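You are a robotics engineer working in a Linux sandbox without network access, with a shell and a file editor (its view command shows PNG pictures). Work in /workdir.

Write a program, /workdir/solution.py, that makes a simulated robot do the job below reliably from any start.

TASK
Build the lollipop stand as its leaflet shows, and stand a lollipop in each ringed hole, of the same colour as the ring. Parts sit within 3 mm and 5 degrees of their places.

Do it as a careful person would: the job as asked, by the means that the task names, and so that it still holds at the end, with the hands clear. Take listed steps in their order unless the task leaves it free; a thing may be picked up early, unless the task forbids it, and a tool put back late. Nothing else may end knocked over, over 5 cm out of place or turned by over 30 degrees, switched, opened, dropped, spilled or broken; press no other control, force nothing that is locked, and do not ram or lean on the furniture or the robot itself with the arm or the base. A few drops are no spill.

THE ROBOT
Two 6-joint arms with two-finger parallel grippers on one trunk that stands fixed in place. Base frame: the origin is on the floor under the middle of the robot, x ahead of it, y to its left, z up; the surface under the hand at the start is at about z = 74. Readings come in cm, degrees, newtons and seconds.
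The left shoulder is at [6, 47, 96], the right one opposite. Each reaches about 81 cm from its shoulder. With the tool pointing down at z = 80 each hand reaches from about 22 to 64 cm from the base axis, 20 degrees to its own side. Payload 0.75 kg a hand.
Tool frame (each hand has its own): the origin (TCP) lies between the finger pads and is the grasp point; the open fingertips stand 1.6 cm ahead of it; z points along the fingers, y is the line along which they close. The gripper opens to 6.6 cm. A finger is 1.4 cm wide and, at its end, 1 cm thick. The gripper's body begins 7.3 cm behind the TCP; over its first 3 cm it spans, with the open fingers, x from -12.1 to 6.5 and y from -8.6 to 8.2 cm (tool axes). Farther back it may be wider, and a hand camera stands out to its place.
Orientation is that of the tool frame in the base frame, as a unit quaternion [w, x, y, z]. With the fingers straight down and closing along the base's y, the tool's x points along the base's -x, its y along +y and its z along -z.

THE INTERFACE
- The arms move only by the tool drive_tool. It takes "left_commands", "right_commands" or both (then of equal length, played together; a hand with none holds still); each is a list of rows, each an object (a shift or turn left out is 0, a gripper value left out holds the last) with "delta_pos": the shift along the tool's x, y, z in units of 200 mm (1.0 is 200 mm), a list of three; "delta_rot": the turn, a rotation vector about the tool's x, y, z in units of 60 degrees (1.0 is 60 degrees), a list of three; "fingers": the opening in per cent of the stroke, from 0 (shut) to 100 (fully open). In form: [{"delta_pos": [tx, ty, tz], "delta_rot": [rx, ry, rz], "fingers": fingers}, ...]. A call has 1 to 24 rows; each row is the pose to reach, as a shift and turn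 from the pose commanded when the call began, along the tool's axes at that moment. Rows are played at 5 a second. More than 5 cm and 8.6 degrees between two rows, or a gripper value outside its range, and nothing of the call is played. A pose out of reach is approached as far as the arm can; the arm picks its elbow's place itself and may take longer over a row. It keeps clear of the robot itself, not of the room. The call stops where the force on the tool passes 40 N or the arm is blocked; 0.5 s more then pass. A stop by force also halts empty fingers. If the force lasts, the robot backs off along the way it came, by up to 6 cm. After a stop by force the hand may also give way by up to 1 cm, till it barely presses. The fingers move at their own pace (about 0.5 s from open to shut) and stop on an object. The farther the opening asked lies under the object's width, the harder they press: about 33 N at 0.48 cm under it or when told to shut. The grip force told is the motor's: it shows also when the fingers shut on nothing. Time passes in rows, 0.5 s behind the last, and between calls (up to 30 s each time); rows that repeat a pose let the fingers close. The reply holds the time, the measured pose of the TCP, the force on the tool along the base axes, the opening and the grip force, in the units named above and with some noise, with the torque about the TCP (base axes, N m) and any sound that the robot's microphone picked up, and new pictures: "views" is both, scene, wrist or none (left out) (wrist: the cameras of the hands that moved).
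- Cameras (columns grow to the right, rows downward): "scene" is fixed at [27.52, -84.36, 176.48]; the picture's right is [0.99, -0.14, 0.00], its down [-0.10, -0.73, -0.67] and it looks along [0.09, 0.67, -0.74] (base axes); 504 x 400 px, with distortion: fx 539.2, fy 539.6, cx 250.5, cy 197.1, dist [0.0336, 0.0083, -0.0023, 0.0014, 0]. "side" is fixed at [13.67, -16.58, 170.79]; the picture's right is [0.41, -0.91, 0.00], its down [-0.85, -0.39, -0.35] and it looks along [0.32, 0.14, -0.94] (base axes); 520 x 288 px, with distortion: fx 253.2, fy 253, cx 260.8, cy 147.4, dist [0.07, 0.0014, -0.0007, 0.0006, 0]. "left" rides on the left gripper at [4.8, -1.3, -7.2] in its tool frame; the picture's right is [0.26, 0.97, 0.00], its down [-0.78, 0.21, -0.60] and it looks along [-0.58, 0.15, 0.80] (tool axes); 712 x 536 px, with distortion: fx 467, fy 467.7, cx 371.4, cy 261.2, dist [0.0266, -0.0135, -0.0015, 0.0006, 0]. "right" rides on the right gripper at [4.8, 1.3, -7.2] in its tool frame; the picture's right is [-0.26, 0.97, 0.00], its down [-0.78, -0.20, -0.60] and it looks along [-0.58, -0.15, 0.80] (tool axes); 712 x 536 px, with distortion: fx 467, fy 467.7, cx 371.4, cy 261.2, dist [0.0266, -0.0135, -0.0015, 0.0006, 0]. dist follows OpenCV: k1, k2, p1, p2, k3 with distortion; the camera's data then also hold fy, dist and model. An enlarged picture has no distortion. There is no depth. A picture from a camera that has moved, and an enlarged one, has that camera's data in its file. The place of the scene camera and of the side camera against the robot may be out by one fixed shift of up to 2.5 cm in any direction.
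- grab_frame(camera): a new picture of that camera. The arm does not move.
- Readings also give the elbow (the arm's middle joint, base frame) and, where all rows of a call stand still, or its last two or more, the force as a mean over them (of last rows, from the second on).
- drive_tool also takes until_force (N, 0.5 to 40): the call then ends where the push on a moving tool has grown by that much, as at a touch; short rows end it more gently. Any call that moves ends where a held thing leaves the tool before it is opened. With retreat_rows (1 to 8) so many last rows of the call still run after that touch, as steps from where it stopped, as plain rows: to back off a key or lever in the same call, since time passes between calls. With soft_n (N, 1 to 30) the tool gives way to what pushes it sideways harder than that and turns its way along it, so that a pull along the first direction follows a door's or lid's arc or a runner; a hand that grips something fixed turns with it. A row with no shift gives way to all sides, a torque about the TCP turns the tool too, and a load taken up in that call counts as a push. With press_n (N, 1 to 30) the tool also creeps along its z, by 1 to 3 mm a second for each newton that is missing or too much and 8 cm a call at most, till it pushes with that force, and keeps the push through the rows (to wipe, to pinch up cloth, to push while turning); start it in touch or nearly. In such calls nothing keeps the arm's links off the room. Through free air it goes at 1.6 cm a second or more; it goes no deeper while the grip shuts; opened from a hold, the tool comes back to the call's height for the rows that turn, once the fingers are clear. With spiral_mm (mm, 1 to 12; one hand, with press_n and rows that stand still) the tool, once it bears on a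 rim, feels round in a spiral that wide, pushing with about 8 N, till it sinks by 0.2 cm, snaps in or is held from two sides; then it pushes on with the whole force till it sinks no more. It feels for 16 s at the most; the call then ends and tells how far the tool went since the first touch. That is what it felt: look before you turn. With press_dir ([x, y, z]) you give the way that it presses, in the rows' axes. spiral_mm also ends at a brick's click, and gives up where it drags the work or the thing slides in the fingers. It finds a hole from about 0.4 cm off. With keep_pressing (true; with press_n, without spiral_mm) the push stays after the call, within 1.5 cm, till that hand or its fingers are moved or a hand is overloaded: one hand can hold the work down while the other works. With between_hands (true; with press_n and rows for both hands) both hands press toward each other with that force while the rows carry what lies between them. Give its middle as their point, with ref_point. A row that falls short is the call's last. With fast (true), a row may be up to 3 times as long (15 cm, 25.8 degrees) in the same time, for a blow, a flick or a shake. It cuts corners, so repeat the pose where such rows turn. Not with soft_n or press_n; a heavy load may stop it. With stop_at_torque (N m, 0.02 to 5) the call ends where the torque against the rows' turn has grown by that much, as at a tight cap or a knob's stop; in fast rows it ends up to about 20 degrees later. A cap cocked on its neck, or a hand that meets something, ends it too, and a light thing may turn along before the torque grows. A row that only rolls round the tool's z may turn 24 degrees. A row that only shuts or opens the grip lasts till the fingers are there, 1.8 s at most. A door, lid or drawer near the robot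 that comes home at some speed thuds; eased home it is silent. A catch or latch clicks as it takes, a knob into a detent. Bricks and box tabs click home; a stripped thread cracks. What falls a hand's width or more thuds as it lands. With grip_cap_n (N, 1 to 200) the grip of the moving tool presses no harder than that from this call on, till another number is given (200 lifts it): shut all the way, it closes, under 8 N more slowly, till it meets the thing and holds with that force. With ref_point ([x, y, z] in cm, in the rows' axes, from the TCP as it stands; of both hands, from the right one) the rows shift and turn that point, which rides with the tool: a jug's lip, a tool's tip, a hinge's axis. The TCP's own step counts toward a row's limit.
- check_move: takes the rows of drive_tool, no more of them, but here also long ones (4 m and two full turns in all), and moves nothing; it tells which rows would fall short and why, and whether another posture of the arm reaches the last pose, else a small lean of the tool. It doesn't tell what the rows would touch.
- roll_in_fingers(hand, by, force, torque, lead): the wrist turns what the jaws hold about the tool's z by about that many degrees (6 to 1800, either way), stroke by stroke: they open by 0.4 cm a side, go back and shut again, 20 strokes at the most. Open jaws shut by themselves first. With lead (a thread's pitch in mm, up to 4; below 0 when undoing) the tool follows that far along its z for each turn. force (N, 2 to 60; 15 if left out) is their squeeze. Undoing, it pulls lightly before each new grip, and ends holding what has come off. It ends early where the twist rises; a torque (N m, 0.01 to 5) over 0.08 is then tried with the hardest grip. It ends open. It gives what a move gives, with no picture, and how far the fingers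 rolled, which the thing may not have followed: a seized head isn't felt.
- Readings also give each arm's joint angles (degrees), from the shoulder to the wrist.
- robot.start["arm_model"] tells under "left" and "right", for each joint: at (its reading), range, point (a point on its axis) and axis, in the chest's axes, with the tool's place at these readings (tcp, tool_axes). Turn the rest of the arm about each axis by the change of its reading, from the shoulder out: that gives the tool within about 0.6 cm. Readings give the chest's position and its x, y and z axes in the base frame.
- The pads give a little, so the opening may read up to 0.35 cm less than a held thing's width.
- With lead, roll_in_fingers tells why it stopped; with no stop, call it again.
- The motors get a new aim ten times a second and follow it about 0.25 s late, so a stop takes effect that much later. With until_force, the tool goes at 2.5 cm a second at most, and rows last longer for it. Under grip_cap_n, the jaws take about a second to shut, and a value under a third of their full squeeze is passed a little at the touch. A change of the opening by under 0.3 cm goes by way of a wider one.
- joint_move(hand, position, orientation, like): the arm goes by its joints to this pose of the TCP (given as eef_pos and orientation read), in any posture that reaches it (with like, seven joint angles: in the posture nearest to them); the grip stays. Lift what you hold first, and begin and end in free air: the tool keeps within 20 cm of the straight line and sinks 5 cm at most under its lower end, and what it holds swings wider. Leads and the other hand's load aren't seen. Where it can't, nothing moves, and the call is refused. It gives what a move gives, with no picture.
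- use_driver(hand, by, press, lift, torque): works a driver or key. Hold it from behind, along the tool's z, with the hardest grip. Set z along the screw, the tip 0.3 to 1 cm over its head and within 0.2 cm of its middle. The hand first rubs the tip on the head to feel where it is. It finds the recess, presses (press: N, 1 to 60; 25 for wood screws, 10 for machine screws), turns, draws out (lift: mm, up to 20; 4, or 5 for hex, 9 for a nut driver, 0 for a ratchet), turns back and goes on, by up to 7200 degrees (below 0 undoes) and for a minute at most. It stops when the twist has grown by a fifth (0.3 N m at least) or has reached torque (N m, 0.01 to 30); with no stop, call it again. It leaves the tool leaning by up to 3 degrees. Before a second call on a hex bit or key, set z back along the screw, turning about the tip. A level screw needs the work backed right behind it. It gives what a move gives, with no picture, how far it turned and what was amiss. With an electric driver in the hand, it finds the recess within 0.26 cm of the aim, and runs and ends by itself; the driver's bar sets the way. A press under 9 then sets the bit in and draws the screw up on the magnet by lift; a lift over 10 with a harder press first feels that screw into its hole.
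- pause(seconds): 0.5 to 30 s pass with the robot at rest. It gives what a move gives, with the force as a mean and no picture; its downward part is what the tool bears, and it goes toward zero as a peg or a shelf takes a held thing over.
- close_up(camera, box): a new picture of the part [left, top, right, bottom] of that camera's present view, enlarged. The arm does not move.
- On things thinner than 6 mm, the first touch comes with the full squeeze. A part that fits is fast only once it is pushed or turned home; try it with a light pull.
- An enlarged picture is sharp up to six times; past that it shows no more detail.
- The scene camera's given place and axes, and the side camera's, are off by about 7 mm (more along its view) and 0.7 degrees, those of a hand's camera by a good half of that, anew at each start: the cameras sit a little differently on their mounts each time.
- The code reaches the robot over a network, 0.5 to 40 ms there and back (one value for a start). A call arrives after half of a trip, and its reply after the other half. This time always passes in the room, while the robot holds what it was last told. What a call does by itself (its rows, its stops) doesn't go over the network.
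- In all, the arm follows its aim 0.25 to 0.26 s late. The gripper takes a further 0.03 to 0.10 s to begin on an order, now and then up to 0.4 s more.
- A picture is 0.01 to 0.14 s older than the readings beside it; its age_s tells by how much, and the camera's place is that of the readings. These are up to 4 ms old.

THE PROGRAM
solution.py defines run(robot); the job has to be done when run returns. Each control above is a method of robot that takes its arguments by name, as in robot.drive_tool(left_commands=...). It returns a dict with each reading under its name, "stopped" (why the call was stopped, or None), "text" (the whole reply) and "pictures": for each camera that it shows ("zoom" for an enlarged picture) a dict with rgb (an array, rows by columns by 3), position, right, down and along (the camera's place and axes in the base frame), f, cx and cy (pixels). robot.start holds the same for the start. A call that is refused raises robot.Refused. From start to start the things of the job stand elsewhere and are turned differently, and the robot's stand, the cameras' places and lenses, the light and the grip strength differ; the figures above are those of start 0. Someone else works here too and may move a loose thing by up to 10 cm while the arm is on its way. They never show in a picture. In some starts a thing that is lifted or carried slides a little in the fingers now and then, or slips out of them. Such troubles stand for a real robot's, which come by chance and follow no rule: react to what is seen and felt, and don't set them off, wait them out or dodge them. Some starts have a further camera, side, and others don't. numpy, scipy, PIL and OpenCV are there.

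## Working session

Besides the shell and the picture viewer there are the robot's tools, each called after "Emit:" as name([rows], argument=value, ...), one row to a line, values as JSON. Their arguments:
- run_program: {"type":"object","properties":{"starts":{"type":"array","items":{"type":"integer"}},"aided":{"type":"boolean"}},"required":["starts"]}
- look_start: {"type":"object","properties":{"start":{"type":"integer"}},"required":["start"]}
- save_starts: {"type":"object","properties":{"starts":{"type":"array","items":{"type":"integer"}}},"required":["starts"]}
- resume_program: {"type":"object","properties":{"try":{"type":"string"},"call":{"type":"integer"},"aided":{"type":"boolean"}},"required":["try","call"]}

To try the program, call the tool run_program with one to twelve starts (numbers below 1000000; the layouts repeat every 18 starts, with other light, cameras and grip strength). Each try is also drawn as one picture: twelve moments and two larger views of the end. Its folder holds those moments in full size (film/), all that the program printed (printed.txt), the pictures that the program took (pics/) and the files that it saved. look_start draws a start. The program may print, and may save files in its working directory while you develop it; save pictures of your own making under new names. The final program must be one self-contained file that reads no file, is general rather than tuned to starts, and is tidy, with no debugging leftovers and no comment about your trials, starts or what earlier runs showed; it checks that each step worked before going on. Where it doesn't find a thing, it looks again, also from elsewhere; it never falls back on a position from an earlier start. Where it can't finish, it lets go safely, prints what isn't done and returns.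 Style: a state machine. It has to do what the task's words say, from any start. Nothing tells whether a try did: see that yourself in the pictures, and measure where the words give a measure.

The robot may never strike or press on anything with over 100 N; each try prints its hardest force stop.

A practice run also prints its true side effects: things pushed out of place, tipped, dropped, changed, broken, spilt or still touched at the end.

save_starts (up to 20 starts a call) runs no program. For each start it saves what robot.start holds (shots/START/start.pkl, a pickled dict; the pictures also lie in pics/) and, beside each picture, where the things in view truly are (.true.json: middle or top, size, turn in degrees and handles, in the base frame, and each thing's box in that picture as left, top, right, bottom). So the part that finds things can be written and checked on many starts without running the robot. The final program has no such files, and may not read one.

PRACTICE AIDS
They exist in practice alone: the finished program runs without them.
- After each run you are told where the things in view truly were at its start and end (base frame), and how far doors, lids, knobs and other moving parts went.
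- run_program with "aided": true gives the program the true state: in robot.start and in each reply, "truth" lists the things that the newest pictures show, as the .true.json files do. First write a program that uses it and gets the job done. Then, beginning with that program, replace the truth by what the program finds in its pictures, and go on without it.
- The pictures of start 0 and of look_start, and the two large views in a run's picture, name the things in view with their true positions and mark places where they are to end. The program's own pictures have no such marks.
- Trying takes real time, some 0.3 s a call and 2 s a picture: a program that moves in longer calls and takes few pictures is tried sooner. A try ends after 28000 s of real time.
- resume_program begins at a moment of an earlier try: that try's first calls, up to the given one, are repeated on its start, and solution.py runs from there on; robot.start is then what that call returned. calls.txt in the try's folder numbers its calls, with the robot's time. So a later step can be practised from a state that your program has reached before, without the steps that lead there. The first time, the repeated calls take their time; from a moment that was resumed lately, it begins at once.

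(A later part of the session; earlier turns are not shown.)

```bash
cd /workdir; cat src/h_plan.py src/k_job.py
```

```text
# ---------------------------------------------------------------- planning

WORLD = np.eye(4)
ROBOT_BODY = block(WORLD, (-30, 18), (-60, 60), (0, 83.5))
DETOUR = 5.0  # the cost of laying a part down on the way


def table_top(height):
    return block(WORLD, (10, 120), (-100, 100), (0, TABLE + height))


@dataclass(eq=False)
class Seat:
    """A place on a board, the points where the part goes in, the parts that may go there, and the one that is there."""
    name: str
    board: Board
    place: np.ndarray
    mouths: list
    takers: list
    part: Part = None


@dataclass
class Take:
    """The ways in which an arm can take a part by a hold: the part's poses in the tool, and their costs."""
    arm: Arm
    part: Part
    hold: Hold
    helds: np.ndarray
    costs: np.ndarray

    def only(self, rows):
        return Take(self.arm, self.part, self.hold, self.helds[rows], self.costs[rows])


@dataclass(order=True)
class Move:
    """An arm takes a part, held at a pose in its tool, to a goal: into a seat or, without one, onto the table."""
    cost: float
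    arm: Arm = field(default=None, compare=False)
    part: Part = field(default=None, compare=False)
    hold: Hold = field(default=None, compare=False)
    held: np.ndarray = field(default=None, compare=False)
    goal: np.ndarray = field(default=None, compare=False)
    seat: Seat = field(default=None, compare=False)


NO_MOVE = Move(np.inf)


def is_above_table(tools, gap):
    spheres = hand_spheres(gap)
    return np.min(apply(tools, spheres[:, :3])[..., 2] - spheres[:, 3], -1) > TABLE - 0.3


class Bench:
    """What is known of the things on the table, and the choice of the next move."""

    def __init__(self, arms):
        self.arms = arms
        self.base, self.shelf, self.sign = base, shelf, sign = Base('base'), Shelf('shelf'), Sign('sign')
        self.posts = [Post('post'), Post('post')]
        lollipops = {colour: Lollipop(colour) for colour in (*shelf.rings, *base.rings, 'brown')}
        self.lollipops = list(lollipops.values())
        self.parts = [base, shelf, sign, *self.posts, *self.lollipops]
        pins = [(*xy, 2 * Post.half + Post.pin) for xy in base.holes]
        slot = [(shelf.slot[0], y, 0) for y in (-Sign.half_tab, Sign.half_tab)]
        self.steps = [
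            [Seat('post', base, shift(*xy, Post.half), [(*xy, 0)], self.posts) for xy in base.holes],
            [Seat('shelf', base, shift(base.holes[0][0], 0, 2 * Post.half + shelf.size[2]), pins, [shelf])],
            [Seat('sign', shelf, shift(*shelf.slot), slot, [sign])],
            *([Seat(lollipops[colour].name, board, shift(*xy, Lollipop.length - Lollipop.depth), [(*xy, 0)],
                    [lollipops[colour]]) for colour, xy in board.rings.items()] for board in (shelf, base))]
        self.seats = [seat for step in self.steps for seat in step]
        self.table, self.clutter, self.marked = None, [], None
        self.within_reach = set()

    def is_loose(self, part):
        return part is not self.base and all(seat.part is not part for seat in self.seats)

    def home(self, seat):
        """Where a seat's part is to be, also while the shelf is not yet up."""
        if self.is_loose(seat.board):
            return self.home(self.steps[1][0]) @ seat.place
        return seat.board.pose @ seat.place

    def move_stand(self, board, seen):
        """Shifts the base and all that is built on it over the table, so that a board comes to where it was seen."""
        turn = rz(heading(seen[:3, 0]) - heading(board.pose[:3, 0]))
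        change = pose(turn, (seen[:3, 3] - turn @ board.pose[:3, 3]) * [1, 1, 0])
        for part in self.parts:
            if not self.is_loose(part):
                part.pose = change @ part.pose
        return change

    def solids(self, *without, filled=()):
        return [ROBOT_BODY, table_top(-0.4), *self.things(*without, filled=filled)]

    def things(self, *without, filled=()):
        """All that is on the table, but for some parts, and as if some more seats were filled."""
        coming = [seat for seat in filled if seat.part is None]
        gone = [*without, *(part for seat in coming for part in seat.takers if self.is_loose(part))]
        solids = [s for part in self.parts if part.pose is not None and part not in gone for s in part.solids()]
        return self.clutter + solids + [s for seat in coming for s in seat.takers[0].solids(self.home(seat))]

    def takes(self, part, solids, for_seat):
        """How each arm can take a part from where it is, by each of its holds."""
        for hold, arm in itertools.product(part.holds, self.arms):
            if hold.for_seat or not for_seat:
                helds = part.grips(part.pose, hold)
                lean = angle_between(helds[:, 2, :3] @ part.pose[:3, :3].T, -UP)
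                take = Take(arm, part, hold, helds, hold.cost + (part.grip_cost(helds) if for_seat else (lean / 40) ** 2))
                take = take.only(np.isfinite(take.costs))
                take.costs += arm.access(part.pose @ inv(take.helds), solids + part.solids(), hold.opening)
                if np.isfinite(take.costs).any():
                    yield take.only(np.isfinite(take.costs))

    def setting(self, take, seat, solids):
        """The best of these ways to hold a part, for bringing it into its seat."""
        order = np.argsort(take.costs)
        kinds = np.round(np.column_stack([12 * take.helds[order, :3, 2], take.helds[order, :3, 3]]))
        if isinstance(take.part, Rod):
            take = take.only(order[np.unique(kinds, axis=0, return_index=True)[1]])
        goals = self.home(seat) @ take.part.turns
        costs = take.costs[:, None] + np.zeros(len(goals))
        cost, (i, j) = take.arm.cheapest(goals @ inv(take.helds)[:, None], costs,
                                         solids + take.part.solids(goals[0]), take.hold.release)
        return Move(cost, take.arm, take.part, take.hold, take.helds[i], goals[j], seat)

    def laying(self, take, spots, spot_costs):
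        """The best of these ways to hold a part, for laying it down on one of the spots."""
        part = take.part
        tools = shift(z=TABLE) @ part.resting @ part.turns @ inv(take.helds)[:, None]
        tilts = np.abs(tools[..., 2, 1]) + (tools[..., 2, 2] > -0.3)
        pairs = np.arange(len(tools)), np.argmin(tilts, 1)
        rows = np.flatnonzero((tilts[pairs] < 0.1) & is_above_table(tools[pairs], take.hold.release))
        rows = rows[np.argsort(take.costs[rows])[:60]]
        if not len(rows) or not len(spots):
            return NO_MOVE
        goals = spots[:, None] @ part.turns[pairs[1][rows]]
        cost, (i, j) = take.arm.cheapest(goals @ inv(take.helds[rows]), spot_costs[:, None] + take.costs[rows],
                                         self.solids(part), take.hold.release)
        return Move(cost + DETOUR, take.arm, part, take.hold, take.helds[rows[j]], goals[i, j])

    def spots(self, part):
        """Poses in which a part could lie on bare table, and what the lack of room around each costs."""
        points = self.table.points[6:-6:5, 6:-6:5].reshape(-1, 1, 3)
        spots = (pose(rz(np.arange(0, 360, 20)), points) @ part.resting).reshape(-1, 4, 4)
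        spheres = part.spheres()
        centres = apply(spots, spheres[:, :3])
        room = clearance(centres, spheres[:, 3], self.things(part) + [self.marked])
        good = (room > 1.5) & self.table.covers(centres, 2).all(1)
        away = norm(spots[good, :2, 3] - self.base.pose[:2, 3]) / 40
        return spots[good], np.clip(4 - room[good], 0, 4) ** 2 / 8 + away ** 2

    def onward(self, part, seat, spots, solids):
        """For each spot, the cost of taking a part from there into its seat."""
        rest, hold = shift(z=TABLE) @ part.resting, part.holds[0]
        helds = part.grips(rest, hold)
        costs = np.where(is_above_table(rest @ inv(helds), hold.opening), part.grip_cost(helds), np.inf)
        best = np.full(len(spots), np.inf)
        for arm in self.arms:
            take = Take(arm, part, hold, helds, costs)
            for move in sorted(self.setting(take.only([i]), seat, solids) for i in np.argsort(costs)[:12])[:3]:
                if move < NO_MOVE:
                    best = np.minimum(best, move.cost + arm.access(spots @ inv(move.held), solids, hold.opening))
        return best

    def direct(self, part, seat, filled=()):
        """The best move of a part straight into its seat, once some more seats are filled."""
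        solids = self.solids(part, filled=filled)
        return min((self.setting(take, seat, solids) for take in self.takes(part, solids, True)), default=NO_MOVE)

    def staged(self, part, seat, filled=()):
        """The best move that lays a part where it can be taken well for its seat, once some more seats are filled."""
        if part.resting is None:
            return NO_MOVE
        spots, costs = self.spots(part)
        costs = costs + self.onward(part, seat, spots, self.solids(part, filled=filled))
        good = np.isfinite(costs)
        return min((self.laying(take, spots[good], costs[good]) for take in self.takes(part, self.solids(part), False)),
                   default=NO_MOVE)

    def best(self, part, seat, filled=()):
        move = self.direct(part, seat, filled)
        return move if move.cost < DETOUR else min(move, self.staged(part, seat, filled))

    def next_move(self):
        """The next move in the leaflet's order. Lollipops that the stand would shut in are first laid out."""
        empty = [seat for seat in self.seats if seat.part is None]
        stand = [seat for seat in empty if seat.takers[0] not in self.lollipops]
        for seat in empty[len(stand):] if stand else ():
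            part = seat.takers[0]
            if part.pose is not None and part not in self.within_reach:
                takes = self.takes(part, self.solids(part, filled=stand), False)
                if min((take.costs.min() for take in takes), default=np.inf) > 1.5 or self.is_behind(part):
                    move = self.staged(part, seat, stand)
                    if move < NO_MOVE:
                        self.within_reach.add(part)
                        return move
                else:
                    self.within_reach.add(part)
        step = next(step for step in self.steps if empty[0] in step)
        moves = (min(self.best(part, seat) for part in seat.takers if self.is_loose(part))
                 for seat in step if seat.part is None)
        return next((move for move in moves if move < NO_MOVE), NO_MOVE)

    def is_behind(self, part):
        x, y, _ = apply(inv(self.base.pose), part.pose[:3, 3])
        return x > 0 and abs(y) < Base.size[1] / 2 + 5


# ---------------------------------------------------------------- the job

SURVEY = ((-13, 5), (-13, 18), (-12, 32), (1, 34), (12, 34), (22, 30), (11, 18), (12, 5))


def spread_out(postures, costs, count, taken):
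    """Picks postures that are at ease and differ as much as they can, in a short order."""
    scale = np.array([25, 15, 20, 50, 25, 90])
    chosen = []
    for _ in range(count):
        distance = np.min([norm((postures - q) / scale) for q in [taken, *chosen]], 0)
        chosen.append(postures[np.argmax(distance - costs)])
    ordered = [taken]
    while chosen:
        ordered.append(chosen.pop(np.argmin([np.abs(q - ordered[-1]).max() for q in chosen])))
    return ordered[1:]


class Job:
    def __init__(self, robot):
        self.arms = [Arm(robot, 'right'), Arm(robot, 'left')]
        self.bench = Bench(self.arms)
        self.base = self.bench.base
        self.views = []
        self.move = None

    def other(self, arm):
        return self.arms[arm is self.arms[0]]

    def obstacles(self, arm, cautious=False):
        """What the arm must keep clear of; `cautious` takes the table for covered with tall things."""
        solids = [self.other(arm).solid()]
        if self.base.pose is None:
            return solids + [ROBOT_BODY, table_top(16), block(WORLD, (50, 120), (-100, 100), (0, TABLE + 30))]
        if self.bench.table is None:
            solids.append(block(self.base.pose, (14, 60), (-100, 100), (-3, 26)))
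        if self.bench.table is None or cautious:
            solids.append(table_top(14.5))
        return solids + self.bench.solids()

    def park(self, arm):
        goal = arm.chain.joints(pose(tool_axes(0, 30, 0), (38, arm.side * 50, TABLE + 32)))
        goal[3:] = 0, 60, np.clip(arm.read[5], -120, 120)
        if np.abs(goal - arm.read)[:3].max() > 8:
            arm.travel(goal, self.obstacles(arm))

    def sight_postures(self, arm, target, distances, leans, rolls=(0, 180), steepest=50):
        poses = np.concatenate([arm.viewpoints(target, d, leans, rolls) for d in distances])
        slant = angle_between((poses @ arm.camera)[:, :3, 3] - target, UP)
        q, strain, room = arm.rate(poses, self.obstacles(arm))
        good = (room > 2) & (slant < steepest)
        return q[good], strain[good], slant[good]

    def look_at(self, arm, target, distances, leans=np.arange(-15, 76, 10), slant_weight=0.04):
        q, strain, slant = self.sight_postures(arm, target, distances, leans)
        if not len(q):
            raise Setback(f'the {arm.name} camera has no view of {np.round(target)}')
        costs = strain + slant_weight * slant + np.abs(q - arm.read).max(1) / 120
        arm.travel(q[np.argmin(costs)], self.obstacles(arm), look=True)
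        return arm.view()

    def work(self, state):
        while state:
            state = state()

    # -- states

    def find_base(self):
        def views():
            yield from (arm.view() for arm in self.arms)
            for x, y in ((45, 0), (45, -20), (45, 20), (32, 0), (58, 0)):
                arm = self.arms[y > 0]
                self.park(self.other(arm))
                yield self.look_at(arm, np.array([x, y, TABLE]), (40, 46))
        for view in views():
            fit = find_board(self.base, view, TABLE + Base.size[2])
            if fit:
                self.base.pose = levelled(fit.pose)
                return self.calibrate_arms
        raise Setback('the base is not to be seen')

    def calibrate_arms(self):
        sightings = []
        for arm in self.arms:
            self.park(self.other(arm))
            middle = apply(self.base.pose, (-1.5, 0, 0))
            q, strain, _ = self.sight_postures(arm, middle, (24, 30), np.arange(-10, 71, 10), range(-135, 181, 45), 40)
            for goal in spread_out(q, 0.7 * strain, 8, arm.read):
                arm.travel(goal, self.obstacles(arm), look=True)
                view = arm.view()
                self.views.append(view)
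                fit = find_board(self.base, view, self.base.pose[2, 3])
                if fit:
                    sightings.append((view, fit))
            self.base.pose, misfit = calibrate(self.arms, sightings, self.base.pose)
            print(arm.name, misfit, arm.errors, self.base.pose[:3, 3], heading(self.base.pose[:3, 0]))
            self.survey(arm)
        for view in self.views:
            arm = self.arms[view.arm == 'left']
            view.at = arm.chain.tool(view.joints) @ arm.camera
        return self.find_parts

    def survey(self, arm):
        """Looks at each part of the table on the arm's side that has not been seen three times."""
        for x, y in SURVEY:
            target = apply(self.base.pose, (x, arm.side * y, -Base.size[2]))
            around = target + [(0, 0, 0), (5, 0, 0), (-5, 0, 0), (0, 5, 0), (0, -5, 0)]
            if np.sum([view.shows(around, 45) for view in self.views], 0).min() < 3:
                self.views.append(self.look_at(arm, target, (34, 40)))

    def find_parts(self):
        bench, views = self.bench, self.views
        table = TableMap(self.base.pose)
        fits = [fit for view in views for fit in [find_board(bench.shelf, view, TABLE + Shelf.size[2])] if fit]
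        bench.shelf.pose = levelled(max(fits, key=Fit.matched).pose)
        boards = self.base.solids() + bench.shelf.solids()

        def is_allowed(point):
            return table.covers(point, -4) and clearance(point[None], 0, boards) > 0.3
        bench.sign.pose = find_sign(bench.sign, views, table).pose
        for post, fit in zip(bench.posts, find_posts(bench.posts[0], views, table, is_allowed)):
            post.pose = fit.pose
        for lollipop in bench.lollipops:
            fit = find_lollipop(lollipop, views, is_allowed)
            lollipop.pose = fit and fit.pose
        bench.clutter, bench.marked = table.clutter(views, bench.things())
        bench.table, self.views = table, []
        return self.choose

    def choose(self):
        if all(seat.part for seat in self.bench.seats):
            return None
        self.move = self.bench.next_move()
        if self.move is NO_MOVE:
            raise Setback('no move')
        return self.approach

    def approach(self):
        arm, part, tool = self.move.arm, self.move.part, self.move.part.pose @ inv(self.move.held)
        self.park(self.other(arm))
        arm.travel(arm.joints(tool @ shift(z=-APPROACH)), self.obstacles(arm), self.move.hold.opening)
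        arm.arrive(tool @ shift(z=-3), -2 * tool[:3, 2], look=True)
        fit = fit_outline(part.outline, [arm.view()], part.pose,
                          doubt((0.7, 0.7, 3), (0.4, 0.4, 0.1), pose(part.pose[:3, :3].T)), (16, 9, 5, 3))
        if not part.is_seen(fit):
            raise Setback(f'the {part.name} is not where it was')
        part.pose = fit.pose
        return self.grasp

    def grasp(self):
        move = self.move
        arm, part, tool = move.arm, move.part, move.part.pose @ inv(move.held)
        for _ in range(3):
            arm.arrive(tool, -2.5 * tool[:3, 2])
            if norm(arm.tool[:3, 3] - tool[:3, 3]) < 0.2:
                break
        arm.set_gap(0)
        if not -0.6 < arm.gap - move.hold.width < 0.4:
            raise Setback(f'the fingers missed the {part.name}')
        part.pose = None
        self.carry_as(move.held)
        arm.slide(shift(z=LIFT) @ arm.tool, look=True)
        self.measure_held([arm.view()], (2, 4, 2), (0.3, 0.1, 0.3))
        return self.carry

    def carry_as(self, held):
        spheres = self.move.part.spheres()
        self.move.held = held
        self.move.arm.load = np.column_stack([apply(held, spheres[:, :3]), spheres[:, 3]])

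    def measure_held(self, views, turn, move):
        arm, part, held = self.move.arm, self.move.part, self.move.held
        fit = fit_outline(part.outline, views, arm.tool @ held, doubt(turn, move, inv(held) @ shift(z=PAD)),
                          (16, 10, 6, 4, 3))
        if fit.matched() < 10:
            raise Setback(f'the {part.name} is not in the hand')
        self.carry_as(inv(arm.tool) @ fit.pose)

    def carry(self):
        move = self.move
        arm, height = move.arm, 2.5 + move.part.depth * bool(move.seat)
        arm.travel(arm.joints(shift(z=height) @ move.goal @ inv(move.held)), self.obstacles(arm))
        return self.align if move.seat else self.lay_down

    def lay_down(self):
        move = self.move
        move.arm.arrive(shift(z=0.1) @ move.goal @ inv(move.held), 2 * UP)
        return self.release

    def lookouts(self):
        """Two postures from which the free hand's camera sees the seat and the held part from different sides."""
        move = self.move
        arm, watcher, board = move.arm, self.other(move.arm), move.seat.board
        mouths = apply(board.pose, move.seat.mouths)
        target = mouths.mean(0) + UP
        poses = np.concatenate([watcher.viewpoints(target, d, np.arange(-30, 91, 10), range(-135, 181, 45))
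                                for d in (21, 27, 34)])
        eyes = (poses @ watcher.camera)[:, :3, 3]
        slant = angle_between(eyes - target, UP)
        poses, eyes, slant = (values[(slant > 25) & (slant < 72)] for values in (poses, eyes, slant))
        tool = move.goal @ inv(move.held)
        sweep = [arm.solid(arm.joints(T)) for T in (tool, tool @ shift(z=-APPROACH))]
        q, strain, room = watcher.rate(poses, self.obstacles(watcher) + sweep)
        good = room > 2
        q, poses, eyes, costs = q[good], poses[good], eyes[good], strain[good] + ((slant[good] - 52) / 25) ** 2
        if not len(q):
            raise Setback(f'the {watcher.name} camera has no view of the seat')
        blockers = [Cloud(*arm.spheres(arm.read, load=NO_LOAD)), *self.bench.things(board)]
        rim = apply(board.pose, np.vstack([edge.points[::12] for edge in board.edges]))
        outline = apply(arm.tool, arm.load[:, :3])
        outline = outline[norm(outline - arm.tool[:3, 3]) > 2.5]
        for points, weight in ((mouths + 0.5 * UP, 3), (rim, 5), (outline, 3)):
            costs += weight * (1 - np.mean(is_in_sight(eyes, points, blockers) & watcher.pictures(poses, points), 1))
        costs += (norm(eyes - target) / 30) ** 2
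        apart = angle_between((eyes - target)[:, None], eyes - target)
        pairs = costs[:, None] + costs + (np.maximum(45 - apart, 0) / 15) ** 2 + cdist(q, q, 'chebyshev') / 200
        return list(q[list(np.unravel_index(np.argmin(pairs), pairs.shape))])

    def watch(self, count):
        """Views from the lookouts, each set right by the board; the first also tells where the stand is now."""
        move = self.move
        watcher, board, views = self.other(move.arm), move.seat.board, []
        for q in sorted(self.postures, key=lambda q: np.abs(q - watcher.read).max())[:count]:
            if np.abs(q - watcher.read).max() > 4:
                watcher.travel(q, self.obstacles(watcher), FULL_GAP, look=True)
            view = watcher.view()
            slid = 0 if views else doubt((0, 0, 1), (0.3, 0.3, 0))
            fit = fit_outline(board.outline, [view], board.pose, doubt(0.15, 0.08) + slid, (14, 8, 4, 3), 1.2)
            if fit.matched() < 40:
                raise Setback(f'the {board.name} is not where it was')
            if not views:
                move.goal = self.bench.move_stand(board, fit.pose) @ move.goal
            view.at = board.pose @ inv(fit.pose) @ view.at
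            views.append(view)
        return views

    def align(self):
        move = self.move
        arm, part = move.arm, move.part
        arm.arrive(shift(z=part.depth + 1.0) @ move.goal @ inv(move.held), 1.5 * UP, look=True)
        self.measure_held([arm.view()], (1, 4, 1), (0.3, 0.05, 0.3))
        self.postures = self.lookouts()
        self.measure_held(self.watch(2), 2, 0.3)
        for attempt in range(5):
            arm.arrive(shift(z=part.depth + 0.6) @ move.goal @ inv(move.held), 1.5 * UP)
            dev_note(self, 'hover')
            if norm(self.offsets()[:, :2]).max() < 0.12:
                break
        return self.insert

    def offsets(self):
        """How far the held part is from home, at each point where it goes into its seat."""
        move = self.move
        mouths = apply(move.seat.board.pose, move.seat.mouths)
        return apply(move.arm.tool @ move.held @ inv(move.goal), mouths) - mouths

    def insert(self):
        move = self.move
        arm, part, tool = move.arm, move.part, move.goal @ inv(move.held)
        mouth = apply(move.seat.board.pose, move.seat.mouths).mean(0)
        arm.arrive(shift(z=part.depth - 0.5) @ tool, 1.5 * UP, learn=0)
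        dev_note(self, 'entry')
        arm.bear(shift(z=part.depth / 3) @ tool, [0 * UP] * 2, mouth)
        dev_note(self, 'half')
        for force, sideways in ((1, 0), (2, 1.5), (5, 2)):
            circle = rz(np.arange(0, 720, 60))[:, :, 0] * sideways if sideways else np.zeros((0, 3))
            arm.bear(tool, np.vstack([circle, np.zeros((2, 3))]) - force * UP, mouth)
            dev_note(self, f'push {force}')
            if self.offsets()[:, 2].max() < 0.1:
                break
        self.measure_held(self.watch(1), 2, 0.3)
        dev_note(self, 'seen')
        return self.release

    def release(self):
        move = self.move
        arm, part = move.arm, move.part
        part.pose = move.goal
        arm.set_gap(move.hold.release)
        arm.load = NO_LOAD
        arm.slide(move.goal @ inv(move.held) @ shift(z=-APPROACH))
        if move.seat:
            fit_outline(part.outline, self.watch(1), move.goal, doubt(3, 0.3), (10, 6, 4, 3))
            move.seat.part = part
        return self.choose


def run(robot):
    job = Job(robot)
    job.work(job.find_base)
```

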